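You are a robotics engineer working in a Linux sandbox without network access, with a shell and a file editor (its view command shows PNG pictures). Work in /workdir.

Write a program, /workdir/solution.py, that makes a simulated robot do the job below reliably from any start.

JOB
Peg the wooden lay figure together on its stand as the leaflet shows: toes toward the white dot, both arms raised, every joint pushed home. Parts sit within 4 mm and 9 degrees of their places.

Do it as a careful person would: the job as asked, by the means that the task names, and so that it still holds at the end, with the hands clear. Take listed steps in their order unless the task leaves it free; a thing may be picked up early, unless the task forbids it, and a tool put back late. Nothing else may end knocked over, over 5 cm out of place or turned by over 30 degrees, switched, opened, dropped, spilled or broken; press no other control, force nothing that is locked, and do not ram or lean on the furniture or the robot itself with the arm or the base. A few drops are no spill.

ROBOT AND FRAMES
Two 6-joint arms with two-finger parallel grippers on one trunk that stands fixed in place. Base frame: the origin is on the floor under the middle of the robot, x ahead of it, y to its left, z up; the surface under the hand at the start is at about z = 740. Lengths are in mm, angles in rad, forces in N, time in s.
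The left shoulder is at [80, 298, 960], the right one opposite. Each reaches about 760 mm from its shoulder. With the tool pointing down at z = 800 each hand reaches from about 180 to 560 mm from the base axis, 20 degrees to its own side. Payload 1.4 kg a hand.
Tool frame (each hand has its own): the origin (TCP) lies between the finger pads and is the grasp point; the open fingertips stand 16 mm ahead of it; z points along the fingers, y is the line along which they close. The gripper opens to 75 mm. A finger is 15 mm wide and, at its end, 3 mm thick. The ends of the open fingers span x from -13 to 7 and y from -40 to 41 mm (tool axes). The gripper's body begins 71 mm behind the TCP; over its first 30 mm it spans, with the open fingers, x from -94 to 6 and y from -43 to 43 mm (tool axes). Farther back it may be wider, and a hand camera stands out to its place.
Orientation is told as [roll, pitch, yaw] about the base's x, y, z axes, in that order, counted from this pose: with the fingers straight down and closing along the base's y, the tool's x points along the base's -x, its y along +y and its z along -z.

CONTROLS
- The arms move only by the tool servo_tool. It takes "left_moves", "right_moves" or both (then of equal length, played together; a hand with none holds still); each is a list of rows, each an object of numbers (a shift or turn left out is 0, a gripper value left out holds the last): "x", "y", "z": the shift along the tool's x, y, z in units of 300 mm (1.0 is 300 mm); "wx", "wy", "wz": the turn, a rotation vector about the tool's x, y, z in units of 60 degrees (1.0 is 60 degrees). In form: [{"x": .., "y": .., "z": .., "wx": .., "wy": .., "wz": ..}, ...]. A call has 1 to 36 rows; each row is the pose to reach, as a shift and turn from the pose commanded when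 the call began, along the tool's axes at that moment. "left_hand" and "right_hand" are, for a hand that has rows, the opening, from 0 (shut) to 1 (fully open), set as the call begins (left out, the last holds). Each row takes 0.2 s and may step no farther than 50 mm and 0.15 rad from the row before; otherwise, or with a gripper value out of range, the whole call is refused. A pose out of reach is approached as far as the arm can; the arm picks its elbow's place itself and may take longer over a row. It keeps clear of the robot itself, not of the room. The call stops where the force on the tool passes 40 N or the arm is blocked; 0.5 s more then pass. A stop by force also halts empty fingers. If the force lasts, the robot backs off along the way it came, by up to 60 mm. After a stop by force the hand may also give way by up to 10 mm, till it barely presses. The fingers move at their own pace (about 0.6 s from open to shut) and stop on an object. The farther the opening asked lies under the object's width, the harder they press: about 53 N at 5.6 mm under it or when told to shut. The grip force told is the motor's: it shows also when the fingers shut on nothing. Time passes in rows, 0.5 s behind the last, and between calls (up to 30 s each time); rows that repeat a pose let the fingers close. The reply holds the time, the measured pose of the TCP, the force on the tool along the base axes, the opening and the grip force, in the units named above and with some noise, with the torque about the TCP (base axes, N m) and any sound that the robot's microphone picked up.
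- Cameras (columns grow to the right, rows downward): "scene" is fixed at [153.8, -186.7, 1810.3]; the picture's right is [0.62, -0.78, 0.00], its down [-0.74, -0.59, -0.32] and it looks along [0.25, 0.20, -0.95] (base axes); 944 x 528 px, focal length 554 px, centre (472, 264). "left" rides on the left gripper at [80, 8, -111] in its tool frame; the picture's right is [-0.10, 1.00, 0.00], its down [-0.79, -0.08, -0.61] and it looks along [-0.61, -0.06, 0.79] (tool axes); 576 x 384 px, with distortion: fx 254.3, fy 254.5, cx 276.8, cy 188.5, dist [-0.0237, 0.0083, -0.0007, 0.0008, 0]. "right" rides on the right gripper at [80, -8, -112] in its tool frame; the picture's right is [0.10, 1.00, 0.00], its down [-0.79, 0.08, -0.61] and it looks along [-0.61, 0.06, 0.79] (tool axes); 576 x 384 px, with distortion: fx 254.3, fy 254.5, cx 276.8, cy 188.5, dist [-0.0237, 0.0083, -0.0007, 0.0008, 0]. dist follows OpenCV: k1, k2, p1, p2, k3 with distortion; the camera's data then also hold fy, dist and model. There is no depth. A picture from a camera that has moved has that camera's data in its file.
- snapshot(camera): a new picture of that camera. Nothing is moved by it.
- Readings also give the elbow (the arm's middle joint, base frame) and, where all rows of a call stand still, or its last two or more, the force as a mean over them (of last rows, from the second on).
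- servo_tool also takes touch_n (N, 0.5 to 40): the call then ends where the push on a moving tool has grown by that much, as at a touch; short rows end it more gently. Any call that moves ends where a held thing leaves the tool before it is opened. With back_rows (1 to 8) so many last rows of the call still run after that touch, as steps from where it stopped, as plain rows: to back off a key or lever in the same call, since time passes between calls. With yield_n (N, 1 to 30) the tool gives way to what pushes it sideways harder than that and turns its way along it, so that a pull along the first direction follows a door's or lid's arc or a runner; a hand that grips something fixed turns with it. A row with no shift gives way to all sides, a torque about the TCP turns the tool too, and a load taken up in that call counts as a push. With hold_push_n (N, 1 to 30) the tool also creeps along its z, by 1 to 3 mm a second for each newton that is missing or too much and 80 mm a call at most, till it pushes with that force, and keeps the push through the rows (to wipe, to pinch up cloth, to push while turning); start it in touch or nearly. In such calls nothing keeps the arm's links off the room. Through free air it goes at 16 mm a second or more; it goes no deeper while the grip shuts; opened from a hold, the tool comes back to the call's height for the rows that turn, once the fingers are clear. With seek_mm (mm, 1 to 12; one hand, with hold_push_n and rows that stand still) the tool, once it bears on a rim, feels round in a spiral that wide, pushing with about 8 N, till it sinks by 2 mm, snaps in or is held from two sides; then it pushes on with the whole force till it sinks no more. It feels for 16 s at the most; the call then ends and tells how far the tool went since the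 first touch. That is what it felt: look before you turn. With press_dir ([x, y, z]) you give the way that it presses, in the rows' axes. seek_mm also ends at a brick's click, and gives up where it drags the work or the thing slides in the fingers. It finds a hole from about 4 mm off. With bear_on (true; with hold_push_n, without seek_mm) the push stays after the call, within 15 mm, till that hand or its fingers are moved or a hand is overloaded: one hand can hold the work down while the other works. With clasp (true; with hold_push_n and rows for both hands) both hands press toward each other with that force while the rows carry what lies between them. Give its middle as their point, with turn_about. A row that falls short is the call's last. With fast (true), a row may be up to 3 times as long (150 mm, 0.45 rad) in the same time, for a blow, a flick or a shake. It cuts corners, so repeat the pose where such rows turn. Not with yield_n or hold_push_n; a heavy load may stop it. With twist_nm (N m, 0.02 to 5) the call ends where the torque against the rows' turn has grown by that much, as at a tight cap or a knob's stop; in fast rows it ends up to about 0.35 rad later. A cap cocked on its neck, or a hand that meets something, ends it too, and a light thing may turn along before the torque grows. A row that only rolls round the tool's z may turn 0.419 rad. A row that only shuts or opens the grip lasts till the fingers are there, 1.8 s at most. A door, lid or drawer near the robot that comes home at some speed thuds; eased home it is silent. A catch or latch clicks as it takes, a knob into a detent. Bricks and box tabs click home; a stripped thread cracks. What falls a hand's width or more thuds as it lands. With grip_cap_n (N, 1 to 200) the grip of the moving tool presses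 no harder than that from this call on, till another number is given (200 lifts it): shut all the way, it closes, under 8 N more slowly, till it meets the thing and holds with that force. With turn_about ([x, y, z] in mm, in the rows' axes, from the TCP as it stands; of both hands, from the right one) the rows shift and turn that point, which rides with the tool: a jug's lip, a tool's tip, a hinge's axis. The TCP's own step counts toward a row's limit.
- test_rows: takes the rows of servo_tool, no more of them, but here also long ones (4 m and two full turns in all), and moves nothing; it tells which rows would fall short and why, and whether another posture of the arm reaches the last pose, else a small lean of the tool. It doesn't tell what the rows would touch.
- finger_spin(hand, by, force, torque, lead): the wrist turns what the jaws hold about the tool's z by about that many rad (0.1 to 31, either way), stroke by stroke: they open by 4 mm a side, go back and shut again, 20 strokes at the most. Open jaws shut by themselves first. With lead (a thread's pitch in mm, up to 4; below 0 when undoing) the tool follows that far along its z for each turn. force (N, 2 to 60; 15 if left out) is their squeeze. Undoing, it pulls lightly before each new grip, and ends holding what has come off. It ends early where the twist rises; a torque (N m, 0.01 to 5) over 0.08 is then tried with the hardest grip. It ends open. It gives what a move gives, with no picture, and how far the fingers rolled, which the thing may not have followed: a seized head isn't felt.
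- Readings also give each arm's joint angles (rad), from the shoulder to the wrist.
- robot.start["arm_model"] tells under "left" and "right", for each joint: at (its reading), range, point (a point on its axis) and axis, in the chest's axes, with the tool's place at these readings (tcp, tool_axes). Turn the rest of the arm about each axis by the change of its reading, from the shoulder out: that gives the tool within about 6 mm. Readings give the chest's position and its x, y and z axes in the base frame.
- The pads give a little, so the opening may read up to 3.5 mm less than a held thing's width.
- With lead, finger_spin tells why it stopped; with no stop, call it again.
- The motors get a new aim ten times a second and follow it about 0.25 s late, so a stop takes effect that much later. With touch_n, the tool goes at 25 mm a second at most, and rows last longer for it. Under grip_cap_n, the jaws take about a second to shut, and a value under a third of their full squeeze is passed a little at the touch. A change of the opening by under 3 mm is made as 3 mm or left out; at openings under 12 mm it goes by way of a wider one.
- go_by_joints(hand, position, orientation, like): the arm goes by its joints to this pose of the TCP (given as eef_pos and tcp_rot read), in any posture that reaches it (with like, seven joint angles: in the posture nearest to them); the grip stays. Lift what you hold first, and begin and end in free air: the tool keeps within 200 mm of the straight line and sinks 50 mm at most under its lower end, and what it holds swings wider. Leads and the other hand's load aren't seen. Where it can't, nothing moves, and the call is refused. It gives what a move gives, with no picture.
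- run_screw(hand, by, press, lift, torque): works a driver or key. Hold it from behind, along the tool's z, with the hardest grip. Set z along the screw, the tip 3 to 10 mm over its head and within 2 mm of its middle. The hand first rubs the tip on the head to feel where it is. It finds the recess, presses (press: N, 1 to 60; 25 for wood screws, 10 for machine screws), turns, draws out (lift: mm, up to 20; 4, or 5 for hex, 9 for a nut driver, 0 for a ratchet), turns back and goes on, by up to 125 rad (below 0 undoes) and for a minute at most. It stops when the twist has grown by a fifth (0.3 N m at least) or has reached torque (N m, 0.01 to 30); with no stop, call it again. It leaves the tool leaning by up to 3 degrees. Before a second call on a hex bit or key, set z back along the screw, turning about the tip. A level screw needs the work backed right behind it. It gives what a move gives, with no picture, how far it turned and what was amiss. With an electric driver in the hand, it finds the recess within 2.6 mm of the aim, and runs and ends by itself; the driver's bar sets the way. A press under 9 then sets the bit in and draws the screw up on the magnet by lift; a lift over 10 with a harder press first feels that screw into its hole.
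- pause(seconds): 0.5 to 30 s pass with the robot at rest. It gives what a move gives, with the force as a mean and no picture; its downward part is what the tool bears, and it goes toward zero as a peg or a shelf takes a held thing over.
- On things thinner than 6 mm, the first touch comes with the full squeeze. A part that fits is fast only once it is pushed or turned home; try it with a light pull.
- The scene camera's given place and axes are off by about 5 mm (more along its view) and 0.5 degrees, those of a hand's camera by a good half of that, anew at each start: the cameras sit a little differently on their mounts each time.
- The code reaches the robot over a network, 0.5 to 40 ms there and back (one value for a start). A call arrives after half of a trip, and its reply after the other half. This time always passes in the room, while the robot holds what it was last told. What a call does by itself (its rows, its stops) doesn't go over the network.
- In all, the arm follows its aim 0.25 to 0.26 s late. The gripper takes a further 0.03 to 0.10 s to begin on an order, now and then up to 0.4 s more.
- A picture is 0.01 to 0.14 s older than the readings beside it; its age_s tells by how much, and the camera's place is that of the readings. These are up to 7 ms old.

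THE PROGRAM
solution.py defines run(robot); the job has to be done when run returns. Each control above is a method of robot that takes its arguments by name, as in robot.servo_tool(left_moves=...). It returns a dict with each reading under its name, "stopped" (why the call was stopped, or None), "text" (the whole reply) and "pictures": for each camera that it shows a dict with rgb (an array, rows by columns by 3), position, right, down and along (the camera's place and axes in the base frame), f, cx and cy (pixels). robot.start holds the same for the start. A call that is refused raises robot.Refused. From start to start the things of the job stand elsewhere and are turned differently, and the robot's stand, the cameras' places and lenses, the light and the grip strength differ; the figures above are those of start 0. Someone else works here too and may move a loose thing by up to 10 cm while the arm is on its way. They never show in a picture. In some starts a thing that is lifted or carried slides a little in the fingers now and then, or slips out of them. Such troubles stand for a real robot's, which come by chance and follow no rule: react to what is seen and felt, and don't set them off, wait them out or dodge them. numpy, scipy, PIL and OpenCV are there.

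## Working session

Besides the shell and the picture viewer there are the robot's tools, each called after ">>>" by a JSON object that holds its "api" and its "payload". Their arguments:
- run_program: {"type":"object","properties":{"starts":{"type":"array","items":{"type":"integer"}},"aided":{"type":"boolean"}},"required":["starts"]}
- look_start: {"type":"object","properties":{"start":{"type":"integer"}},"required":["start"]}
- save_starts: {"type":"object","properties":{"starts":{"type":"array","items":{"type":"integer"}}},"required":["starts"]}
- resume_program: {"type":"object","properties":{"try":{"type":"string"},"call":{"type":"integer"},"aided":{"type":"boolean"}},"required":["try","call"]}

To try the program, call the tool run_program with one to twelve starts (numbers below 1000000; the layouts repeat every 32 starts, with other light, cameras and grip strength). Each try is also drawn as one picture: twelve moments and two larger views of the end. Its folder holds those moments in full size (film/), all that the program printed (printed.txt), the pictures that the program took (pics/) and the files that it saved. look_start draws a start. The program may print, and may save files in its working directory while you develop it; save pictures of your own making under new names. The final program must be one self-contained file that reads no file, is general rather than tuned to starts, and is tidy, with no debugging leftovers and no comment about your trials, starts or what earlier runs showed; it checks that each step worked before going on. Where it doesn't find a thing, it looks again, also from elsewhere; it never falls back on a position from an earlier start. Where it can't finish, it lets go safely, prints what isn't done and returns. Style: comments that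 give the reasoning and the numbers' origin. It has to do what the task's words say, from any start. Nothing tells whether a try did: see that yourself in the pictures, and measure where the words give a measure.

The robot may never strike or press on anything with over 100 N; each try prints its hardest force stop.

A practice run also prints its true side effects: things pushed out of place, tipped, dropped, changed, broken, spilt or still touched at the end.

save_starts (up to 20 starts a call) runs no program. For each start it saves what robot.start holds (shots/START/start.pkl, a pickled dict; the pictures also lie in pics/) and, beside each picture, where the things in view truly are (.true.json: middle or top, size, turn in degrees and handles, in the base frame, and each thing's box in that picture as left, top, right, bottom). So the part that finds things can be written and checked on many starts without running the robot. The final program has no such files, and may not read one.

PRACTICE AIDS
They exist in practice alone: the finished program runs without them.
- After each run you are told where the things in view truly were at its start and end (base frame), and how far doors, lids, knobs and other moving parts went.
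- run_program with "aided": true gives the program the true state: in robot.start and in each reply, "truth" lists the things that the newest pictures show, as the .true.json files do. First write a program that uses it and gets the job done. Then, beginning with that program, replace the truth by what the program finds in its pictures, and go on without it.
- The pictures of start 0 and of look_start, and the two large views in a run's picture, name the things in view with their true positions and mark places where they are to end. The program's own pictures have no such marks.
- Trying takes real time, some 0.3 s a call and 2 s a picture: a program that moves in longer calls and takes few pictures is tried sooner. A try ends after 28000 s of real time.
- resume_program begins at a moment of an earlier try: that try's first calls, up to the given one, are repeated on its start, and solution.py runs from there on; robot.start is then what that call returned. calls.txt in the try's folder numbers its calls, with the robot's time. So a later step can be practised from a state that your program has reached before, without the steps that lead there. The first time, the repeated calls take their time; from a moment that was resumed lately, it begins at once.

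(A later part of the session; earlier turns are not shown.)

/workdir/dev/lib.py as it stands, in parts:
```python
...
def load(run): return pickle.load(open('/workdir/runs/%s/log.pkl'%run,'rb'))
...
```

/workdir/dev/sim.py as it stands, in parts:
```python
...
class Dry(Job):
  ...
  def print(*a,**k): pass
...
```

```bash
cd /workdir; python3 dev/sum.py -q 030 | cut -c1-260
```

```text
== 030_start0
STOCK 22 views; wanted 17 lost [] found 17 call 43 t 50
43 footL p60 w6 not taken [-0.4 0.1 -0.8 -0 1.6 -0.5] 0.35 94
STOCK 4 views; wanted ['foot'] lost [] found 1 foot(-98 -78 t0 s0.92) call 56 t 100
156 shinL p52 w19 =18.8 [-0.5 -0.4 0.3 0.4 2.6 -0.1] 0.80 S3: 0.5,0.4,17 -0.6,0.9,18 -1.6,0.6,15 0.1,0.5,17 -0.1,0.2,7 0.3,-0.4,1 | 0.2,-0.0,0.7
193 thighR p45 w26 =24.5 [-1.3 0 1.5 -0.6 1.8 0.1] 0.93 S4: -1.3,-1.6,18 2.4,-0.1,16 1.3,-0.5,14 0.5,-0.3,7 0.2,-0.1,0 0.2,-0.0,1 0.2,0.1,1 0.4,-0.1,1 | 0.2,0.0,0.5
352 torsoR p60 w40 =38.6 [2.5 0.8 0.1 0.9 -0.6 0.6] 0.60 S8: 2.4,-1.6,13 2.6,-0.1,23 2nd 2.1,-1.6,23
TROUBLE the right arm stopped in row 4 (right hand): the force on the tool passed its limit at 40 N (the readings are from after the stop); the commanded pose is now the measured one call 379 t 514 [-29 91 270] [2 -1 271]
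AUDIT call 402 t 559 unseated [] loose 9
479 headL p52 w33
TROUBLE the head has left the left hand call 488 t 672 [-174 85 60] [-236 -465 243]
AUDIT call 503 t 703 unseated [] loose 6
STOCK 4 views; wanted ['head'] lost [] found 1 head(-182 108 t88 s0.96) call 521 t 744
521 headR p113 w33
TROUBLE the right arm does not reach call 529 t 762 [-253 312 249] [-184 113 20]
571 armL p52 w22 =20.4 [0.3 -1.6 0.9 15.6 0.3 7.8] 0.61 S12: 1.1,-0.6,15 2nd 1.0,0.4,15 1.1,-0.1,17 0.7,-0.4,12 0.9,1.7,17 2nd 1.1,1.6,17 -0.3,-0.1,18 0.1,0.2,12 1.0,-1.2,17 2nd 0.7,-1.9,17 1.8,1.0,15 -0.4,0.3,17 0.5,0.9,16 -0.3,-0.0,9 -0.1,-0.5,0 | -0.4,0.2,-
AUDIT call 792 t 1103 unseated [] loose 0 0:[0.5 0.6 -1.3 -0.6 0.4 -0.7] s0.83 1:[-0.4 0.1 -1.2 -0.5 0.6 -0.1] s0.00
END verdict [170.9 1] ['hand15 [1 171 -1] y-1 t1']
END 17 call 797 t 1112 cpu 126 MB 442
== 030_start1
STOCK 23 views; wanted 17 lost [] found 17 foot(86 185 t1 s0.79) pelv(-234 235 t16 s0.89) call 52 t 88
194 thighL p60 w26 =24.5 [-0.6 -0.4 0.5 -0.7 0.4 -0] 0.93 S5: 0.3,-1.3,16 -1.4,-0.2,17 -0.8,-1.7,16 -1.3,-0.1,17 -0.5,-0.1,7 0.1,-0.3,0 | 0.0,-0.2,0.3
258 pelviL p45 w67 =65.5 [-0.2 -0.8 0.9 0 0.5 -0.5] 0.81 S6: -0.6,-2.0,22 -1.0,-2.2,22 -0.7,-1.7,22 -0.8,-1.5,22 -0.6,-0.9,11 -0.4,-0.5,0 | 0.4,0.0,-0.3
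295 waistL p60 w6 not taken [-0.8 -4.1 2 -1.8 -0.7 14.4] 0.85 76
322 torsoL p68 w6 =4.7 [0.4 0.4 -0.4 -0.1 -0.1 -1] 0.82 S8: 0.6,-2.4,14 -2.0,-0.8,15 -0.3,-1.8,14 -1.7,-0.6,16 -0.9,-1.0,14 -0.9,0.1,5 -0.5,0.3,0 | -0.1,-0.2,0.3
362 neckL p52 w16 =15.1 [-0.9 -0.1 0.2 0.6 -1.5 0] 0.88 S9: -0.6,-2.4,13 -1.0,-0.8,15 -1.4,-1.1,11 -0.4,-0.6,15 -0.0,0.0,7 -0.0,-0.0,0 | -0.0,-0.3,-0.9
402 headL p60 w33 =31.0 [-1 0.7 0.2 1.1 -0.8 0.3] 0.82 S10: -0.1,-1.1,15 0.1,-0.8,12 0.3,-0.6,15 -0.5,-1.6,12 -0.3,0.3,17 2nd -0.3,0.4,17 0.1,-0.1,9 1.0,1.1,2 0.3,0.1,0 | -0.0,-0.1,1.0
478 armL p23 w22 =20.5 [3 -0.5 0.9 0.2 -1.5 -2.3] 0.88 hand over =18.7 20.8 [0.1 -0.1 1 -0.6 0 0.2] 0.92 S11: -1.9,-1.6,16 2.2,-0.1,16 1.4,0.4,17 0.4,0.3,7 -0.0,0.8,0 | -0.3,0.4,0.5
584 handL p52 w20 =18.4 [0.7 -0.2 -0.2 0.8 -2.5 2.2] 0.91 S16: 1.2,0.8,15 0.5,-0.1,6 0.5,0.1,0 0.5,-0.1,2 -0.0,-0.2,-0 0.4,0.3,2 | 0.1,0.0,0.3
634 handL p52 w21
TROUBLE the fingers closed to 0.0 mm on the hand, not to 21 call 643 t 869 [-180 31 77] [-345 -476 250]
AUDIT call 657 t 897 unseated [] loose 0 0:[0.3 -0.4 -1.2 -0.3 0 -1.6] s0.00 1:[-0.3 0.4 -0.9 0.4 -0.4 0.6] s0.62
STOCK 4 views; wanted ['hand'] lost [] found 1 hand(-173 -32 t97 s0.88) call 675 t 939
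AUDIT call 715 t 993 unseated [] loose 0 0:[0.4 -0.3 -1.2 -0.3 0 -1.6] s0.00 1:[-0.2 0.5 -0.9 0.4 -0.4 0.6] s0.00
END verdict [171.9 1] ['hand15 [-1 172 -1] y1 t1']
END 17 call 719 t 998 cpu 218 MB 395
== 030_start10
STOCK 22 views; wanted 17 lost [] found 17 pelv(-240 106 t20 s0.78) call 51 t 91
96 footL p60 w6 =4.6 [-0.6 0.5 -1.1 -0.2 0.1 -0] 0.73 S1: -1.1,-1.6,15 -1.1,-1.5,15 -0.6,-2.3,13 -1.1,-1.6,16 -0.2,-0.1,6 -0.2,-0.2,-0 | -0.2,-0.4,-0.7
225 thighL p52 w26 =24.6 [1.4 -0.4 1.3 -0.7 0.9 0.2] 0.91 S5: -1.7,0.0,15 -0.4,-1.4,16 -0.4,-0.5,16 -0.4,-0.4,5 0.4,-0.2,2 0.3,-0.4,0 0.2,-0.2,0 0.2,-0.2,0 | 0.2,-0.3,0.3
282 pelviR p52 w67 =65.6 [-0.1 -0.8 1.1 -0.5 -0.3 1.5] 0.88 S6: -0.9,-2.9,24 -0.3,-0.6,22 -2.3,3.2,18 -1.2,0.6,18 3.8,-0.4,18 0.3,-2.1,21 -0.0,-1.2,22 -1.4,2.3,18 -0.4,0.7,18 0.1,-0.7,18 1.2,-2.1,21 2nd 1.3,-5.0,21 -0.4,-1.1,23 0.6,5.8,18 2.2,1.9,18 2.3,1.7,18
367 waistR p38 w6 =4.6 [-0.3 0.8 0 -1.3 0.2 -0.8] 0.92 S7: 2.3,0.1,16 0.1,-1.4,17 -0.7,-1.8,12 0.1,0.3,16 0.3,-0.3,7 0.0,-0.2,2 | 0.2,-0.4,-0.2
406 torsoL p68 w6 =4.6 [0.2 -0.8 0 -0.4 -0.7 -1.1] 0.69 S8: 0.2,-3.6,16 -1.6,-1.8,14 -1.1,-1.3,16 -1.0,-1.7,16 -0.9,-1.4,16 -0.4,0.2,8 -0.4,0.1,0 | -0.4,0.0,0.3
448 neckR p52 w6
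TROUBLE the fingers closed to 14.1 mm on the neck, not to 6 call 458 t 562 [-318 511 257] [-49 311 77]
STOCK 4 views; wanted ['neck'] lost [] found 1 neck(-23 333 t1 s0.96) call 468 t 579
468 neckR p52 w16 =14.7 [-0.3 -0.7 -1.6 -0.2 0.5 0.1] 0.90 S9: -2.0,-1.5,15 0.5,-0.6,17 -2.7,2.1,11 2.4,-1.4,17 -0.4,-0.2,19 0.0,-0.2,6 0.1,-0.2,-0 | 0.1,-0.2,-0.3
510 headR p52 w33 =31.0 [0.5 -0.1 1.1 1 -1.4 0.1] 0.85 S10: -0.9,-1.8,16 0.7,-0.8,18 0.5,3.1,12 -0.3,-0.4,17 -0.1,0.4,12 -0.4,0.6,17 2nd -0.6,0.5,17 1.4,-0.6,15 -0.5,-1.8,17 0.4,-0.6,16 0.0,0.1,7 -0.4,-0.1,1 -0.2,0.2,0 | 0.0,-0.1,0.1
575 armR p52 w6 =4.4 [-0.6 -0.5 1 -0.2 0.1 1.6] 0.93 S11:
TROUBLE the arm has left the right hand call 586 t 716 [-107 78 346] [-101 -205 97]
AUDIT call 601 t 744 unseated [] loose 5
STOCK 4 views; wanted ['arm'] lost [] found 1 arm(-94 -220 t1 s0.90) call 609 t 757
609 armR p52 w6 =4.4 [1.1 0.2 1.5 -0.9 0.3 -1.2] 0.91 S11: 2.1,1.0,19 1.4,-0.6,17 -0.4,-0.5,20 0.5,-0.2,18 0.0,-0.2,7 0.0,0.0,-0 | -0.2,-0.2,-0.2
646 armL p23 w22 =20.7 [2.2 -0.7 -3.1 0.7 -0.5 -1] 0.95 hand over =4.4 6.0 [0.1 1.3 -0.7 -0.7 -1.1 -1.3] 0.97 S12: 0.4,0.9,17 0.2,0.3,8 0.3,0.4,0 | 0.1,-0.1,-0.4
746 handR p45 w21 =20.9 [-0.1 -3.7 5.4 0.6 -0.3 0.7] 0.85 S15: 1.2,-0.8,17 0.8,-0.1,18 0.1,-0.8,6 -0.5,-0.6,0 -0.1,-1.1,3 -0.3,-1.1,0 | 0.4,0.1,0.5
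813 handR p52 w20 =20.5 [-0.2 -0.4 0.2 0.5 0.3 2.6] 0.90 S16: -0.9,-0.6,14 2.1,-0.5,24 1.7,0.3,17 1.9,0.3,22 1.7,-0.5,18 0.1,0.3,3 -0.2,-0.3,-1 0.8,-1.1,2 -0.5,-1.6,-3
TROUBLE the right arm does not reach call 860 t 1052 [-36 177 355] [-7 86 345]
END verdict [164.2 3] ['hand16 [3 -164 5] y-0 t3']
END 17 call 867 t 1066 cpu 115 MB 408
== 030_start4
STOCK 22 views; wanted 17 lost [] found 17 shin(131 258 t0 s0.79) fore(111 373 t1 s0.75) hand(134 305 t95 s0.73) call 55 t 96
428 foreaL p45 w14 =12.5 [-0.2 0.3 0.7 1.1 0.6 0] 0.90 S13: -0.7,0.3,16 0.8,-1.6,15 -0.4,-1.4,15 -0.4,-1.4,16 0.2,-1.2,17 -1.0,-0.7,10 1.1,-0.7,15 0.5,-0.2,7 0.2,-0.2,-0 | 0.3,-0.3,0.1
506 handR p52 w21 =19.1 [0.1 0.9 0.2 1.8 -0.7 1.6] 0.91 S15:
TROUBLE the hand has left the right hand call 520 t 704 [-38 30 393] [-7 -84 376]
AUDIT call 535 t 741 unseated [] loose 1
STOCK 4 views; wanted ['hand'] lost [] found 0 call 552 t 788
STOCK 17 views; wanted ['hand'] lost [] found 0 call 594 t 860
STOCK 18 views; wanted ['hand', 'hand'] lost [] found 1 hand(134 305 t98 s0.80) call 644 t 956
TROUBLE not to be found: hand call 644 t 956 [107 211 136] [88 -214 125]
644 handL p111 w21
TROUBLE the fingers closed to 0.0 mm on the hand, not to 21 call 653 t 968 [133 307 59] [88 -214 125]
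STOCK 4 views; wanted ['hand', 'hand'] lost [] found 1 hand(150 348 t96 s0.79) call 668 t 1004
STOCK 17 views; wanted ['hand'] lost [] found 0 call 716 t 1087
STOCK 18 views; wanted ['hand', 'hand'] lost [] found 1 hand(150 348 t96 s0.84) call 760 t 1163
TROUBLE not to be found: hand call 760 t 1163 [105 261 136] [-125 -266 152]
LAY
STOCK 4 views; wanted ['hand', 'hand'] lost [] found 1 hand(-176 -158 t96 s0.96) call 810 t 1293
STOCK 17 views; wanted ['hand'] lost [] found 0 call 852 t 1365
STOCK 18 views; wanted ['hand', 'hand'] lost [] found 1 hand(-175 -158 t96 s0.93) call 898 t 1448
TROUBLE not to be found: hand call 898 t 1448 [-198 313 250] [-144 -220 122]
END 15 call 899 t 1454 cpu 173 MB 436
== 030_start5
STOCK 23 views; wanted 17 lost [] found 17 fore(117 70 t1 s0.79) tors(158 309 t86 s0.78) call 51 t 87
83 footL p52 w6
TROUBLE the fingers closed to 0.0 mm on the foot, not to 6 call 93 t 146 [-156 -172 89] [-144 -314 247]
STOCK 4 views; wanted ['foot'] lost [] found 1 foot(-179 -181 t1 s0.67) call 112 t 198
456 headR p45 w33 =31.5 [-0.3 0.1 0.3 3.9 -2.2 0.2] 0.80 S10: 0.7,-0.6,16 0.2,2.9,11 0.3,-0.6,17 -0.4,3.3,12 0.3,-0.6,16 2nd 0.3,-0.8,16 -0.2,-0.3,8 -0.4,-0.3,1 | -0.2,0.0,0.2
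566 foreaR p52 w14 =12.2 [-0.5 0.6 0.1 -0.5 0.9 0] 0.90 S13:
TROUBLE the forearm has left the right hand call 577 t 810 [-122 76 313] [-68 -95 212]
AUDIT call 592 t 846 unseated [] loose 3
STOCK 4 views; wanted ['forearm'] lost [] found 1 fore(-103 -85 t93 s0.88) call 609 t 889
667 handL p45 w21 =20.8 [-0.2 0.6 -0.2 -0.7 0.6 2.7] 0.90 S16: 0.1,-0.1,18 0.1,-0.1,7 -0.3,0.4,-0 -0.4,0.1,0 -0.5,-0.1,-0
TROUBLE the left arm does not reach call 696 t 1013 [-2 84 349] [-70 -34 344]
AUDIT call 756 t 1128 unseated [] loose 0 1:[-0.3 -0.7 -1 0.3 0.4 0.4] s0.00
END verdict [170.9 1] ['hand15 [-0 171 -1] y-1 t1']
END 17 call 761 t 1138 cpu 160 MB 407
== 030_start6
STOCK 22 views; wanted 17 lost [] found 17 thig(142 114 t87 s0.88) call 50 t 84
124 shinR p52 w19 =18.8 [0.1 -0.2 -0.1 -3.3 2.5 -0.2] 0.84 S2: -0.1,-0.8,17 -2.3,0.8,11 2.3,0.1,17 0.9,-1.2,16 0.2,-0.6,7 0.1,-0.3,1 | -0.0,-0.0,-0.3
193 thighR p52 w26 =24.1 [-1.6 1.1 0.2 2 1.1 -0.2] 0.90 S4: 1.9,-0.4,17 -0.1,-1.3,16 0.7,-0.3,15 0.6,-0.5,7 0.0,-0.4,0 0.2,-0.3,1 0.4,-0.4,1 | -0.0,-0.1,0.2
231 thighL p105 w26
TROUBLE the thigh has left the left hand call 239 t 346 [146 115 45] [-8 -47 194]
AUDIT call 247 t 364 unseated [] loose 11
STOCK 4 views; wanted ['thigh'] lost [] found 1 thig(142 154 t86 s0.91) call 264 t 401
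356 waistR p52 w6 =4.8 [-0.1 -0.5 -1.2 -4.1 0.2 3.4] 0.90 S7: 0.4,-1.5,14 1.0,-1.1,15 0.1,-1.4,16 0.2,-0.3,8 -0.4,-0.5,-0 0.1,-0.4,-0 | -0.0,-0.1,-0.1
427 neckL p45 w16 =15.4 [0.2 0.4 1.1 -0.6 -0.6 0.2] 0.89 S9: -1.0,-0.8,16 -0.4,2.7,12 1.2,-0.4,18 -0.2,-0.5,16 0.1,-0.4,7 -0.1,-0.3,0 | 0.2,-0.7,-0.4
493 armR p45 w22 =20.2 [-1.7 -0.1 0.2 -0.2 1.1 -0.5] 0.76 S11: 0.6,-1.6,17 2nd 0.7,-0.3,18 -1.6,-1.3,15 0.1,-0.1,17 2nd 0.5,-0.0,17 0.1,-0.5,7 -0.1,-0.6,1 | -0.3,-0.1,-0.3
589 foreaL p60 w14 =12.3 [0.3 0.6 0.6 3.6 -1.3 0] 0.93 S14: 0.4,-0.4,16 1.5,0.2,10 2.4,0.7,17 1.6,0.1,17 0.3,-0.2,6 0.0,-0.1,0 | -0.0,0.0,-0.0
645 handR p52 w13 =13.2 [0.3 -0.1 -0 -0 1.1 -0.3] 0.88 S15: 3.2,0.2,16 0.3,-2.1,18 1.1,-0.6,17 0.2,-0.4,8 -0.3,-0.6,-0 -0.1,0.5,2 | 0.2,0.0,-0.2
AUDIT call 731 t 1050 unseated [] loose 0 0:[0.1 0.8 -0.7 -0 -0.2 -0.5] s0.00 1:[0 -0.1 -0.8 0.1 0 0.2] s0.64
END verdict [171 1.9] ['hand15 [0 171 -1] y-2 t1']
END 17 call 736 t 1058 cpu 146 MB 469
```

```bash
cd /workdir; cat dev/lib.py; cat dev/rec.py; sed -n 1,200p src/s8_bench.py
```

```text
import os,sys,glob,pickle,time
os.environ['OMP_NUM_THREADS']='1';os.environ['OPENBLAS_NUM_THREADS']='1'
for f in sorted(glob.glob('/workdir/src/s*.py')): exec(compile(open(f).read(),f,'exec'))
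np.set_printoptions(precision=2,suppress=True,linewidth=170)
def load(run): return pickle.load(open('/workdir/runs/%s/log.pkl'%run,'rb'))
def sheet(ims,n,name='a',f=1):
    ims=[cv2.resize(i,None,fx=f,fy=f,interpolation=cv2.INTER_CUBIC if f>1 else cv2.INTER_AREA) if f!=1 else i for i in ims]
    H=max(i.shape[0] for i in ims);W=max(i.shape[1] for i in ims)
    ims=[cv2.copyMakeBorder(i if i.ndim==3 else np.dstack([i]*3),0,H-i.shape[0],0,W-i.shape[1],0) for i in ims]
    while len(ims)%n: ims.append(ims[0]*0)
    cv2.imwrite('/workdir/v/%s.png'%name,np.vstack([np.hstack(ims[i:i+n]) for i in range(0,len(ims),n)])[...,::-1])
def views(run):
    D=pickle.load(open('/workdir/runs/%s/views.pkl'%run,'rb'));out=[]
    for d in D['views']:
        v=View.__new__(View);v.__dict__.update(d);v.cache={};out.append(v)
    D['views']=out;return D
def tpose(D,t):
    st=[u for u in D['truth'] if u['name']=='figure board'][0]
    return np.array(t['centre'])-[st['centre'][0]+60,st['centre'][1],751]
def crop(v,c,r,n=300):
    """upright virtual pinhole view toward c, half width r mm"""
    eye=v.pose[:3,3];d=c-eye;L=norm(d);d=d/L;right=unit(np.cross(d,UP));down=np.cross(d,right)
    g=(np.arange(n)-(n-1)/2)/(n/2)*r;P=c+g[None,:,None]*right+g[:,None,None]*down
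    uv=v.project(P).astype(np.float32)
    return cv2.remap(v.rgb,uv[...,0],uv[...,1],cv2.INTER_CUBIC),(lambda Q:(lambda q:np.stack([q@right,q@down],-1)/(q@d)[...,None]*L/r*(n/2)+(n-1)/2)(Q-eye))

def recal(run):
    D=views(run)
    for n in SIDE:
        c=Calibration(SIDE[n]);c.mount=D['cal'][n]['mount'];vs=[v for v in D['views'] if v.name==n]
        for v in vs:
            c.place(v);v.ev=match_pins(v,6 if len(c.evidence)<2 else 4)
            if v.ev: c.learn(v.reading,v.ev)
        for v in vs:
            c.place(v)
            if v.ev: apply_evidence(v,v.ev)
        print(n,len(c.evidence),len(vs),c.x);D['cal'][n]=c.__dict__
    for v in D['views']: v.cache={}
    D['views']=[v.__dict__ for v in D['views']];pickle.dump(D,open('/workdir/runs/%s/views.pkl'%run,'wb'))

class _U(pickle.Unpickler):
    def persistent_load(s,p):
        if p[0]=='robot': return None
        if p[0]=='jaws': return jaw_shape(*p[1:])
        if p[0]=='shape': return {x.name:x for x in SHAPES+[STAND]}[p[1]]
        return globals().get(p[1],Bench)
def undump(f): return _U(open('/workdir/runs/'+f,'rb')).load()
import pickle,time
LOG=[]
class Rec:
    """records every call"""
    def __init__(s,robot):
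        s._r=robot;s.start=robot.start;s.Refused=robot.Refused;s.n=0;s.tag='';LOG.append(dict(kind='start',r=robot.start))
    def __getattr__(s,name):
        def call(**kw):
            t=time.time();r=getattr(s._r,name)(**kw);s.n+=1;s.last=r
            LOG.append(dict(kind=name,kw=kw,r={k:v for k,v in r.items() if k!="pictures"},n=s.n,real=time.time()-t,tag=s.tag));return r
        return call
def save(): pickle.dump(LOG,open('log.pkl','wb'))
OUT=open('out.txt','w')
def say(*a): print(*a,file=OUT,flush=True)
np.set_printoptions(precision=2,suppress=True,linewidth=170)
def extra(r): return [l for l in r['text'].split('\n') if not l.startswith(('clock','left_','right_','chest','stops so','left joints','right joints'))]
# ---------------------------------------------------------------------------------------------
# The bench: what stands where, and getting the arms and their cameras about among it
# ---------------------------------------------------------------------------------------------

# What the survey looks at with the left hand (the right one mirrors it): the place on the mat, the
# distance, and the turn from the arm's own direction and the dip of the line of sight in degrees.
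SURVEY = (((-125, 300), 300, 0, 80), ((-125, 260), 300, 45, 58), ((35, 300), 310, 30, 60),
          ((135, 280), 310, -17, 55), ((105, 120), 310, 30, 50), ((-25, 100), 300, -30, 62),
          ((-135, 80), 300, -17, 82), ((-95, 170), 290, -45, 48), ((5, 220), 330, 0, 36))
# The pegs sit loosely, so a part on the figure may be found this far (mm, degrees) from its last place.
WOBBLE = np.array([.8, .8, .4, 1, 1, 1.5])
# The same for a loose part that is seen again, and for a part as the fingers close on it.
AT_REST, IN_GRIP = np.array([2, 2, 1, 2, 2, 4.]), np.array([1.5, 1.5, 1.5, 4, 4, 5])
PIN_BALLS = np.c_[PINS, np.full(len(PINS), 4.)]
# While a part is not accounted for, anything up to a thigh's height may stand anywhere.
ANYWHERE = np.c_[grid(np.arange(-260, 260, 80), np.arange(-440, 441, 80), [0]), np.full(84, 90.)]


def sight(hand, target, distance, heading, dip, below=19 * DEG):
    """Tool poses whose camera sees the target below the fingers, where they hide nothing."""
    heading, dip, distance = np.broadcast_arrays(heading, dip, distance)
    tools = tool_axes(heading, 52.3 * DEG - dip + below)
    way = np.stack([np.cos(heading) * np.cos(dip), np.sin(heading) * np.cos(dip), -np.sin(dip)], -1)
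    return placed(tools, target - distance[..., None] * way - tools[..., :3, :3] @ hand.cal.mount[:3, 3])


def moved(before, after):
    """Whether two sightings of a part differ by more than their errors."""
    change = gap(before, after)
    return norm(change[:3]) > 6 or norm(change[3:]) > 12


def heading_to(hand, point):
    out = point - hand.cal.root[:3, 3]
    return np.arctan2(out[1], out[0])


class Bench:
    def __init__(self, robot):
        self.robot = robot
        self.hands = left, right = [Hand(robot, name) for name in SIDE]
        left.other, right.other = right, left
        self.stand = Body(STAND, turn(2, -np.pi / 2), (2, 2, .2, .2, .2, 5))
        # The stand's pose as first found, without the tilt that noise gives it.
        self.plumb = self.stand.pose
        self.loose, self.seated, self.yielding = [], {}, False
        self.leaflet = leaflet_box(LEAFLET, 15, 110)
        # Where parts were last seen that have since been moved or dropped.
        self.last_seen = []
        # Once a part has fallen, it may lie on the stand or lean on something.
        self.spilt = False
        # How many parts the last search has failed to find; the work goes on till one of them is due.
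        self.unfound = 0

    @property
    def figure(self):
        return [self.stand] + list(self.seated.values())

    @property
    def missing(self):
        """The shapes of the parts that are neither loose in a known place, nor held, nor seated."""
        known = self.loose + list(self.seated.values()) + [hand.held for hand in self.hands if hand.held]
        return list((collections.Counter(step[0] for step in STEPS) -
                     collections.Counter(body.shape for body in known)).elements())

    def space(self, hand, without=(), alone=False):
        """The room for one arm; alone leaves out the other arm, which can be sent away."""
        balls = [body.balls for body in self.figure + self.loose if body not in without] + [PIN_BALLS]
        if len(self.missing) > self.unfound and hand.held is None:
            balls.append(ANYWHERE)
        if not alone:
            balls.append(hand.other.bulk() + [0, 0, 0, 12])
        return Space(hand, np.concatenate(balls), self.leaflet)

    def look(self, hand, picture=None, learn=True):
        """A picture, placed by the arm's calibration and the pins in it, from which the calibration
        learns. Without learn it is placed by how far the arm has moved since the last one."""
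        view, cal, other = hand.look(picture), hand.cal, hand.other
        if hand.width > 74 and len(cal.mount_fits) < 7:
            cal.learn_mount(view)
            cal.place(view)
        view.evidence = match_pins(view, 6 if len(cal.evidence) < 2 else 4) if learn else None
        if view.evidence:
            cal.learn(view.reading, view.evidence)
            cal.place(view)
            apply_evidence(view, view.evidence)
        if learn:
            hand.adopt(view)
        view.pose = hand.pose @ cal.mount
        view.own_jaws = [Body(jaw_shape(round(hand.width), False), inv(cal.mount))]
        view.other_jaws = [Body(jaw_shape(round(other.width), True), other.pose)]
        cover(view, [])
        return view

    def make_room(self, hand, tools):
        """Sends the other arm away if it stands where this one is about to work."""
        other = hand.other
        near = Space(hand, other.bulk(), self.leaflet)
        if other.held is None and near.clearance(hand.cal.solve(np.array(tools)), 75, walls=False).min() < 30:
            self.park(other)

    def travel(self, hand, joints, opening=None):
        """Takes the arm through free air to a posture. The other arm yields if it is in the way."""
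        if hand.astray:
            hand.anchor()
        other, width = hand.other, max(hand.width, opening or 0)
        ways = (Space.route, 16), (Space.route, 16), (Space.route, 10), (Space.wander, 9), (Space.route, 5)
        for k, (method, margin) in enumerate(ways[:1] * bool(hand.held) + ways):
            # If it can be done, a part is carried over the mat all the way, so that it can't fall to the floor.
            space = self.space(hand)
            space.fenced = k == 0 and bool(hand.held)
            path = method(space, hand.joints, joints, width, hand.load, margin)
            if path is not None:
                hand.drift, space.fenced = np.eye(4), False
                return hand.follow(space.paced(path, width, hand.load), opening)
            if other.held is None and not self.yielding:
                self.yielding = True
                with contextlib.suppress(Trouble):
                    self.park(other)
                self.yielding = False
        raise NoWay(f'the {hand.name} arm finds no free way')

    def parking(self, hand):
        return hand.cal.solve(hand.from_base @ placed(tool_axes(0.35 * hand.side, 0.2), (255, 390 * hand.side, 1000)))

    def park(self, hand):
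        if abs(hand.joints - self.parking(hand)).max() > 0.1:
            self.travel(hand, self.parking(hand))

    def find_board(self, hand):
        """Looks from high up, going by the robot's own frame, until two pictures have shown the pins."""
        views = [self.look(hand, self.robot.start['pictures'][hand.name])]
        for place, heading, pitch in (((330, 230, 1010), -.1, .2), ((380, 150, 1020), -.3, .3),
                                      ((300, 330, 1000), .1, .2), ((270, 130, 1000), -.4, 0),
                                      ((400, 260, 1010), 0, .1), ((260, 240, 990), -.2, 0)):
            if len(hand.cal.evidence) >= 2:
                break
            tool = placed(tool_axes(heading * hand.side, pitch), np.array(place) * [1, hand.side, 1])
            with contextlib.suppress(Trouble):
                hand.follow(subdivide([hand.joints, backward(inv(hand.base) @ tool)], 38, 0.11)[1:])
            views.append(self.look(hand))
        if len(hand.cal.evidence) < 2:
            raise Trouble(f'the {hand.name} camera does not find the board')
        with contextlib.suppress(Trouble):
            hand.follow(subdivide([hand.joints, self.parking(hand)], 38, 0.11)[1:])
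        return views

    def survey(self, hand, sense=1):
        """Pictures of one half of the table from many sides; with sense -1, from other sides."""
        views = []
        with contextlib.suppress(Trouble):
            self.park(hand.other)
        for place, distance, swing, dip in SURVEY:
            target = np.array([place[0], place[1] * hand.side, 0.])
            share, change = grid([1, .7, .4, 0], [0, 8, -8, 16, -16]).T
            heading = heading_to(hand, target) + share * swing * sense * hand.side * DEG
            joints = hand.cal.solve(sight(hand, target, distance, heading, (dip + change) * DEG))
            fine = (slack(joints) > 0.06) & (self.space(hand).clearance(joints, 75) > 15)
            if fine.any():
                with contextlib.suppress(Trouble):
                    self.travel(hand, joints[fine.argmax()], 75)
                    views.append(self.look(hand))
        return views

    def inspect(self, point, count, distances=(220, 260, 300, 360), dips=(30, 42, 55, 68, 80)):
        """Pictures of one place, each from as near as may be and from a new side."""
        options, views = [], []
        for hand in self.hands:
            swing, dip, distance = grid(np.arange(-75, 76, 15), dips, distances).T
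            tools = sight(hand, point, distance, heading_to(hand, point) + swing * DEG, dip * DEG)
            joints, space = hand.cal.solve(tools), self.space(hand, alone=True)
            fine = slack(joints) > 0.08
            fine[fine] = space.clearance(joints[fine], 75) > 16
            things = np.concatenate([body.balls for body in self.figure + self.loose])
            things = things[norm(things[:, :3] - point) > 60]
            for q, tool in zip(joints[fine], tools[fine]):
                eye = (tool @ hand.cal.mount)[:3, 3]
                if (cdist(np.linspace(point, eye, 25), things[:, :3]) > things[:, 3] + 6).all():
                    options.append((hand, q, tool, unit(eye - point), norm(eye - point)))

        def worth(option):
            hand, joints, _, side, distance = option
            novelty = min([norm(side - unit(view.pose[:3, 3] - point)) for view in views] + [0.9])
            return novelty / distance / (1 + 0.1 * norm(joints - hand.joints))

        for _ in range(count + 3):
            if options and len(views) < count:
                hand, joints, tool, *_ = options.pop(np.argmax([worth(option) for option in options]))
                with contextlib.suppress(Trouble):
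                    self.make_room(hand, [tool])
                    self.travel(hand, joints, 75)
                    views.append(self.look(hand))
        return views

    def open_spots(self, views):
        """The likely spots, without those on the leaflet and on the stand's blocks, which look like parts."""
        spots, (frame, low, high) = likely_spots(views), self.leaflet
        out = norm(spots[:, :2])
        free = (out > STAND_TIERS[1][0] + 2) | (out < 56) & self.spilt
        return spots[free & (box_distance(carry(frame, spots + 15 * UP), low, high) > 4)]
```

```bash
cd /workdir; sed -n 200,280p src/s8_bench.py; sed -n '518,522p' runs/030_start4/calls.txt | cut -c1-300; ls runs/030_start4 | head -80 | tr '\n' ' '
```

```text
        return spots[free & (box_distance(carry(frame, spots + 15 * UP), low, high) > 4)]

    def recount(self, views):
        """Strikes off the loose parts that the pictures no longer show where they were."""
        for part in list(self.loose):
            seen = Body(part.shape, part.pose, AT_REST)
            near = nearest_views(views, part.centre, 4)
            if len(near) > 1:
                refit(seen, near, [body for body in self.figure + self.loose if body is not part])
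                if seen.points > 50 and (seen.support < THERE or moved(part.pose, seen.pose)):
                    self.loose.remove(part)
                    self.last_seen.append(part.centre)

    def take_stock(self, views):
        """Finds missing parts in the pictures. Most stand upright and are plain to see; what may be
        one of the others is looked at again from new sides before it counts."""
        if len(views) < 2:
            return
        self.recount(views)
        spots = self.open_spots(views)
        self.loose += find_parts(self.missing, views, self.figure + self.loose, spots, False, 0.72)[0]
        if not self.missing:
            return
        looked = []
        for guess in find_parts(self.missing, views, self.figure + self.loose, spots, True, 1)[1]:
            if guess.shape in self.missing and guess.support > 0.42 and len(looked) < 8 and \
                    all(norm(guess.centre - place) > 25 for place in looked):
                looked.append(guess.centre)
                close = self.inspect(guess.centre, 3)
                around = guess.centre + grid(*[np.arange(-15, 16, 3)] * 2, [0])
                around[:, 2] = ground(around)
                close += nearest_views(views, guess.centre, 2)
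                best = find_parts(self.missing, close, self.figure + self.loose, around, True, 1)[1][:1]
                self.loose += [body for body in best if body.support > 0.58]

    def search(self):
        """Looks for missing parts: first around where they were last seen, then over the whole table.
        The last round begins from nothing, in case one part has been taken for another."""
        self.unfound = 0
        while self.missing and self.last_seen:
            place = self.last_seen.pop()
            self.take_stock(self.inspect(np.r_[place[:2], 10], 4, (300, 340, 400), (32, 45, 60, 75)))
        for sense in (1, -1):
            if self.missing:
                views = [view for hand in self.hands for view in self.survey(hand, sense)]
                if sense < 0:
                    self.loose = []
                self.take_stock(views)
        self.last_seen, self.unfound = [], len(self.missing)
        if self.missing:
            raise NotFound('not to be found: ' + ', '.join(shape.name for shape in self.missing))

    def get_bearings(self):
        """Calibrates both arms on the board and finds the leaflet, the stand and the parts."""
        views = [view for hand in self.hands for view in self.find_board(hand)]
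        views += [view for hand in self.hands for view in self.survey(hand)]
        for view in views:
            view.hand.cal.place(view)
            if view.evidence:
                apply_evidence(view, view.evidence)
        self.leaflet = leaflet_box(find_leaflet(views))
        dot = find_dot(views)
        if dot is None:
            dot = find_dot(self.inspect(20 * UP, 4, (280, 320), (45, 60)))
        if dot is None:
            raise Trouble('the white dot does not show')
        self.stand.pose = turn(2, dot + np.pi / 2)
        fit([self.stand], views)
        self.stand.spread = np.array([.5, .5, .2, .2, .2, 1])
        self.plumb = placed(turn(2, gap(np.eye(4), self.stand.pose)[5] * DEG), self.stand.pose[:3, 3] * [1, 1, 0])
        self.take_stock(views)


518 701.2 s snapshot
519 702.5 s servo_tool
520 704.5 s pause
521 709.6 s servo_tool
522 711.5 s servo_tool
call0055.pkl call0081.pkl call0112.pkl call0139.pkl call0172.pkl call0198.pkl call0226.pkl call0253.pkl call0280.pkl call0306.pkl call0340.pkl call0367.pkl call0399.pkl call0428.pkl call0474.pkl call0506.pkl call0520.pkl call0535.pkl call0644.pkl call0654.pkl call0760.pkl call0774.pkl calls.txt film film.png log.pkl out.txt p0063.jpg p0089.jpg p0121.jpg p0147.jpg p0180.jpg p0206.jpg p0236.jpg p0262.jpg p0288.jpg p0314.jpg p0350.jpg p0376.jpg p0407.jpg p0437.jpg p0483.jpg p0514.jpg p0653.jpg p0768.jpg pics printed.txt s0081_01.jpg s0112_00.jpg s0139_02.jpg s0172_03.jpg s0198_04.jpg s0226_05.jpg s0253_06.jpg s0280_07.jpg s0306_08.jpg s0340_09.jpg s0367_10.jpg s0399_11.jpg s0428_12.jpg s0474_13.jpg s0506_14.jpg s0520_15.jpg solution.py 
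```

```bash
cd /workdir; cat > dev/drops.py <<'E'
from lib import *
for run in sys.argv[1:]:
    L=load(run)
    for i,e in enumerate(L):
        r=e['r']
        if e['kind']=='servo_tool' and r.get('stopped') and ('left the' in r['stopped'] or 'held' in r['stopped'] or 'leave' in r['stopped']):
            k=[x for x in e['kw'] if x.endswith('moves')][0];h=k[:-6]
            prev=[x for x in L[:i] if x['r'].get('clock') is not None and h+'_grip_width' in x['r']][-1]['r']
            print(run,e['n'],h,'rows',len(e['kw'][k]),'|',r['stopped'][:110],'| t',prev['clock'],r['clock'],'from',np.round(prev[h+'_eef_pos']),'to',np.round(r[h+'_eef_pos']),'w',prev[h+'_grip_width'],r[h+'_grip_width'],'F',prev[h+'_finger_force'],[l[:200] for l in r['text'].split('\n') if 'sound' in l or 'hear' in l])
E
cd dev; python3 drops.py 030_start0 030_start1 030_start4 030_start5 030_start6 030_start10 019_start0 019_start1 019_start2 019_start5 019_start9 019_start13 018_start0 018_start9 018_start13 029_start2
```

```text
030_start0 487 left rows 4 | stopped in row 4 (left hand): the held thing left the tool; the commanded pose is now the measured one | t 668.3 669.9 from [336. 160. 778.] to [336. 160. 812.] w 31.5 0.0 F 53.2 []
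030_start4 519 right rows 5 | stopped in row 1 (right hand): the held thing left the tool; the commanded pose is now the measured one | t 701.1 702.5 from [ 451.   -1. 1139.] to [ 451.    0. 1134.] w 19.1 0.0 F 54.1 ['heard: thud, thud, thud, thud']
030_start5 576 right rows 36 | stopped in row 22 (right hand): the held thing left the tool; the commanded pose is now the measured one | t 802.7 808.5 from [ 309. -128.  830.] to [ 338. -161.  969.] w 12.2 0.0 F 58.1 ['heard: thud']
030_start6 238 left rows 4 | stopped in row 4 (left hand): the held thing left the tool; the commanded pose is now the measured one | t 342.8 344.3 from [553. 196. 760.] to [554. 195. 794.] w 23.9 0.0 F 58.0 []
030_start10 585 right rows 23 | stopped in row 6 (right hand): the held thing left the tool; the commanded pose is now the measured one | t 711.3 713.5 from [ 412. -354.  821.] to [ 458. -326.  851.] w 4.4 0.0 F 55.2 []
019_start0 341 left rows 4 | stopped in row 4 (left hand): the held thing left the tool; the commanded pose is now the measured one | t 450.3 451.4 from [335. 448. 810.] to [337. 449. 844.] w 35.1 4.6 F 52.5 []
019_start0 386 left rows 4 | stopped in row 4 (left hand): the held thing left the tool; the commanded pose is now the measured one | t 548.7 550.0 from [352.  94. 783.] to [352.  94. 816.] w 4.6 0.0 F 52.9 []
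019_start1 830 left rows 29 | stopped in row 24 (left hand): the held thing left the tool; the commanded pose is now the measured one | t 948.0 954.8 from [ 462. -211.  823.] to [ 533.  176. 1092.] w 4.7 0.0 F 60.3 ['heard: thud, thud']
019_start13 326 left rows 4 | stopped in row 4 (left hand): the held thing left the tool; the commanded pose is now the measured one | t 459.5 460.8 from [317. 321. 812.] to [317. 322. 846.] w 34.5 4.5 F 53.3 []
018_start9 377 left rows 18 | stopped in row 5 (left hand): the held thing left the tool; the commanded pose is now the measured one | t 490.0 492.0 from [601. 266. 792.] to [587. 163. 919.] w 15.4 0.0 F 49.7 ['heard: thud']
029_start2 361 left rows 10 | stopped in row 4 (left hand): the held thing left the tool; the commanded pose is now the measured one | t 505.9 507.6 from [693. 416. 764.] to [694. 416. 776.] w 69.4 68.6 F 4.7 []
```

View /workdir/runs/030_start4/film.png

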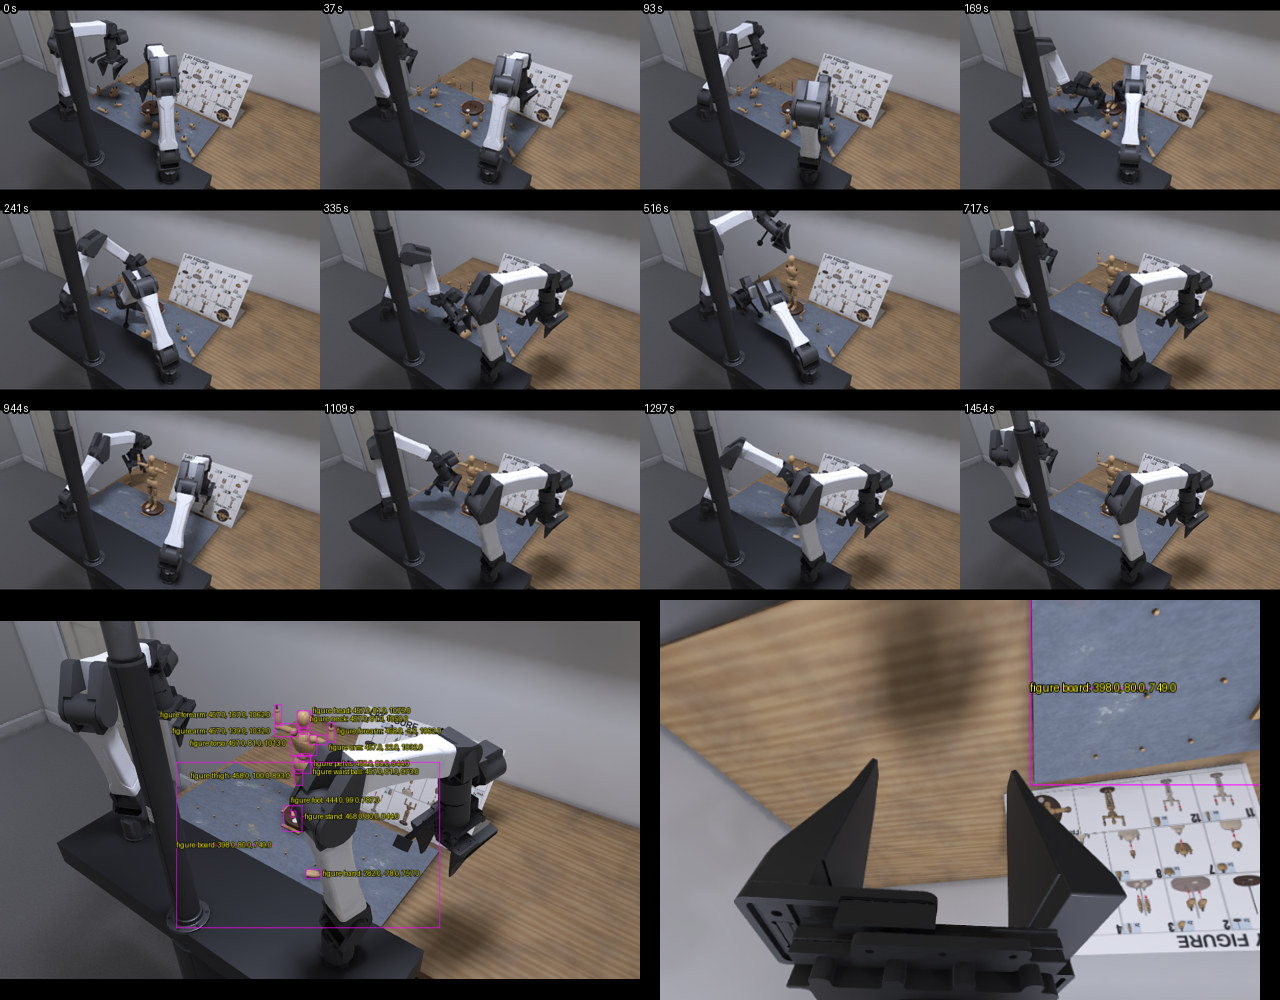

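```bash
cd /workdir; grep -A9 "^PICK hand right" runs/030_start4/out.txt | head -12 | cut -c1-200; python3 - <<'E'
import cv2,numpy as np
a=[cv2.imread('/workdir/runs/030_start4/'+f) for f in ('p0514.jpg','s0520_15.jpg','p0653.jpg')]+[cv2.imread('/workdir/runs/030_start1/p0643.jpg'),cv2.imread('/workdir/runs/030_start5/p0093.jpg'),cv2.imread('/workdir/runs/030_start10/p0458.jpg')]
import glob
print([glob.glob('/workdir/runs/030_start%d/p0*.jpg'%k) for k in ()],[x.shape if x is not None else None for x in a])
W=max(x.shape[1] for x in a if x is not None)
cv2.imwrite('/workdir/v/a.png',np.vstack([cv2.copyMakeBorder(x,0,0,0,W-x.shape[1],0) for x in a if x is not None])[:,:900])
E
sed -n 1,140p src/s7_plan.py
```

```text
PICK hand right [ -60. -100.   18.] pitch 52 w 21/41 cost 1.9 call 506 t 684
   sight [-0.1  0.   0.1  0.3  0.9 -0.6] drift [ 0.4  0.3 -0.3 -0.1  0.  -0.1] 0.88 62
   sight [-0.2 -0.1 -0.4  0.3 -0.1  0.7] drift [ 0.4  0.4 -0.3 -0.1  0.  -0.1] 0.93 69
   truth
   hold change [-0.3 -0.3  0.2  1.5 -0.6  1.8] 0.91
   truth
   width 19.1 hold [ 0.1  0.9  0.2  1.8 -0.7  1.6] 0.91
   SEAT 15 call 514 t 694
     e [-1.1  0.  26.5  0.3 -0.3  0.8] 0.93 par [ 0.2  0.4 -0.1 -0.5  0.1 -0. ] 0.92 F [-3. -3. -3.] tell [24, 11]  true-est [-391.  134. -376.]
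   truth foot(-14 19 36 y-90 t0) foot(-14 -19 36 y-90 t0) shin(0 20 78 y9 t0) shin(0 -19 78 y148 t0) thig(0 20 142 y-112 t0) thig(0 -19 142 y16 t0) pelv(0 0 193 y-90 t0) wais(0 1 222 y0 t0) tors(-1 1 
[] [(220, 1320, 3), (220, 1320, 3), (220, 1320, 3), (220, 1320, 3), (220, 1320, 3), (220, 1320, 3)]
# ---------------------------------------------------------------------------------------------
# Choosing a grasp that serves where a part is and where it has to go
# ---------------------------------------------------------------------------------------------

HEADINGS = np.arange(24) * 15 * DEG
PITCHES = np.arange(-60, 151, 7.5) * DEG
# Where a part's grip lies on the pads (x and z in the tool frame), and what that costs: low parts
# need the very tip, which holds less well.
PADS = ((-4, 4, 0.), (0, 9, 0.8), (2, 12, 2.5))
# The open fingers are this much wider than the part; the narrow one is for the figure and tight places.
WIDE, NARROW = 20., 11.
# How far the tool stands back before and after a grasp, and how far a part is first lifted.
BACK, LIFT = 55., 34.
# What it costs to put a part down and take it again, and to pass it to the other hand.
STOPOVER, HANDOVER = 4., 7.

# Grasps by variant and heading: tool poses in the part's frame, each variant's width, and costs.
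Grasps = collections.namedtuple('Grasps', 'tools widths costs')
# One stretch of a part's way: the hand takes it by the grasp and brings it to the pose. In a handover
# that pose is in the air, and the relay is the other hand's stretch from there.
Leg = collections.namedtuple('Leg', 'cost hand grasp width opening pose relay', defaults=[None] * 6)
NO_WAY = Leg(np.inf)


def on_taper(shape, width):
    """Whether a grip is the one across the torso's tapering hips. A hard squeeze would shoot the torso
    out of it, so it only serves to shift one that lies too far off for any other."""
    return (shape is TORSO) & (width > 60)


@functools.cache
def grasps(shape):
    """The fingers have to close on the grip alone: what stands out farther should be 3 mm from them."""
    found, skin = [], np.concatenate([piece.skin() for piece in shape.pieces])
    for (point, closing, width, rank), (x, z, cost), pitch in itertools.product(shape.grips, PADS, PITCHES):
        G = shift(*point if np.ndim(point) else point * UP) @ tool_axes(HEADINGS, pitch) @ shift(-x, 0, -z)
        some = np.ones(len(G), bool) if closing is None else abs(G[:, :3, 1] @ closing) > 0.99
        local, room = carry(inv(G[some]), skin), np.full(len(G), -1.)
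        out = (abs(local[..., 1]) > width / 2 + 1.2) | (local[..., 2] < -35)
        distance = np.full(out.shape, 3.)
        distance[out] = jaw_distance(local[out], width, True)
        room[some] = distance.min(1, initial=3)
        if room.max() > 1:
            found.append((G, width, np.where(room > 1, cost + rank + 3 - room, np.inf)))
    return Grasps(*map(np.array, zip(*found)))


def with_extra(shape, tools, widths, costs):
    """The shape's grasps and some more. The headings of these are the turns that leave the part alike."""
    alike = np.where(abs(wrap(HEADINGS, shape.period or HEADINGS[1])) < 1e-6, 0, np.inf)
    extra = turn(2, HEADINGS) @ np.reshape(tools, (-1, 1, 4, 4)), widths, np.add.outer(costs, alike)
    return Grasps(*map(np.concatenate, zip(grasps(shape), extra)))


def backed(tools, distance):
    """The tool drawn back from a part, halfway between upward and along the fingers."""
    return placed(tools, tools[..., :3, 3] + distance * unit(UP - tools[..., :3, 2]))


class Station:
    """What each grasp of a part costs one hand at one pose. Reach is worked out for all of them at
    once, clearance only for those that come into question."""

    def __init__(self, space, body, choice, on_figure=False):
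        self.space, self.hand, self.body, self.on_figure = space, space.hand, body, on_figure
        self.grasps, self.widths = choice.tools, choice.widths
        self.cost, self.checked = np.full(choice.costs.shape, np.inf), np.zeros(choice.costs.shape, bool)
        self.openings = np.zeros(choice.costs.shape)
        usable = np.isfinite(choice.costs) & (self.grasps[..., :3, 2] @ body.pose[2, :3] < 0.4)
        usable[on_taper(body.shape, self.widths)] &= body.tilt > 1.2
        # The waist ball's outline tells too little of its turn; fingers on its square peg set that right.
        blind = (body.shape is WAIST) & on_figure & (self.widths > 10)
        lowest = carry(body.pose @ self.grasps[usable], [CAMERA_BALL[:3], (6.5, 0, 16), (-8, 0, 16), (-96, 0, -49)])
        usable[usable] = (lowest[..., 2] - ground(lowest) > [CAMERA_BALL[3] + 4, 1.5, 1.5, 2]).all(-1)
        tools, cost = body.pose @ self.grasps[usable], (choice.costs / 2 + 20 * blind[:, None])[usable]
        room = slack(self.hand.cal.solve(tools))
        # The fingers should close level, and on the figure the camera should look in under the part.
        cost = cost + 8 * np.maximum(abs(tools[:, 2, 1]) - 0.1, 0)
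        if on_figure:
            cost = cost + 9 * np.maximum(-(tools[:, 2, :3] @ self.hand.cal.mount[:3, 2]) - 0.2, 0)
            # The wrist should keep to its own side of the way by which the other camera comes to watch.
            seat, side = body.pose[:3, 3], self.hand.side
            way = unit((carry(self.hand.from_base, (60, -300 * side, 0)) - seat)[:2])
            cost = cost + 0.1 * np.maximum(70 - side * (carry(tools, [(0, 0, -170)])[:, 0] - seat)[:, :2] @ [way[1], -way[0]], 0)
        # What has failed is tried again only if nothing much different serves, and three times at most.
        failures = sum(np.exp(-(norm(tools[:, :3, 3] - failed[:3, 3]) / 30) ** 2 -
                              ((tools[:, :3, :3] - failed[:3, :3]) ** 2).sum((1, 2)) / 0.3) for failed in self.hand.failed)
        self.cost[usable] = np.where((room > 0.04) & (failures < 2.5), cost + 6 * np.maximum(0.3 - room, 0) + 7 * failures, np.inf)

    def tightness(self, tools, opening):
        """The cost of tight places on the way to these grasps and up from them."""
        way = np.stack([backed(tools, d) for d in (0, 12, 28, BACK)] +
                       [shift(z=z) @ tools for z in (14, 26 if self.on_figure else LIFT)], 1)
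        joints, own = self.hand.cal.solve(way), self.body.balls
        room = self.space.clearance(joints.reshape(-1, 6), opening, solid=False).reshape(len(tools), -1).min(1)
        room = np.minimum(room, self.space.clearance(joints[:, 3], opening))
        local = carry(inv(way[:, :4]), own[:, :3])
        by_itself = np.minimum((jaw_distance(local, opening) - own[:, 3]).min((1, 2)),
                               (jaw_distance(local[:, 3], opening, True) - own[:, 3]).min(1) - 3)
        fine = (room > 1.5) & (by_itself > 1) & (slack(joints).min(1) > 0.01)
        return np.where(fine, 0.04 * np.maximum(10 - room, 0) ** 2, np.inf)

    def check(self, variants, headings):
        fresh = np.zeros_like(self.checked)
        fresh[variants, headings] = True
        fresh &= ~self.checked & np.isfinite(self.cost)
        self.checked |= fresh
        for width in np.unique(self.widths[fresh.any(1)]):
            some = fresh & (self.widths == width)[:, None]
            openings = np.minimum(width + np.array([NARROW] if self.on_figure else [WIDE, NARROW]), 75)
            tools = self.body.pose @ self.grasps[some]
            costs = np.array([self.tightness(tools, opening) + 1.5 * k for k, opening in enumerate(openings)])
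            self.cost[some] += costs.min(0)
            self.openings[some] = openings[costs.argmin(0)]

    def best(self, count, noise=0.):
        """The variants and headings of the cheapest grasps; with noise they are more varied."""
        noise = noise * np.random.default_rng(0).random(self.cost.shape)
        while True:
            order = np.argsort(self.cost + noise, axis=None)[:count + 50]
            variants, headings = np.unravel_index(order[np.isfinite(self.cost.flat[order])], self.cost.shape)
            if self.checked[variants[:count], headings[:count]].all():
                return variants[:count], headings[:count]
            self.check(variants, headings)


def match(source, goal, thorough):
    """The cheapest grasp for both stations: its cost, its variant and its heading at each. Unless it
    is thorough, the cost is a lower bound."""
    alike = max(round(source.body.shape.period / HEADINGS[1]), 1)
    while True:
        at_goal = goal.cost.reshape(len(goal.cost), -1, alike)
        total = source.cost + np.tile(at_goal.min(1), 24 // alike)
        best = np.argsort(total, axis=None)[:50] if thorough else total.argmin()[None]
        k, a = np.unravel_index(best[np.isfinite(total.flat[best])], total.shape)
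        if not len(k):
            return None
        b = at_goal[k, :, a % alike].argmin(1) * alike + a % alike
        if not thorough or source.checked[k[0], a[0]] and goal.checked[k[0], b[0]]:
            return total[k[0], a[0]], k[0], a[0], b[0]
```

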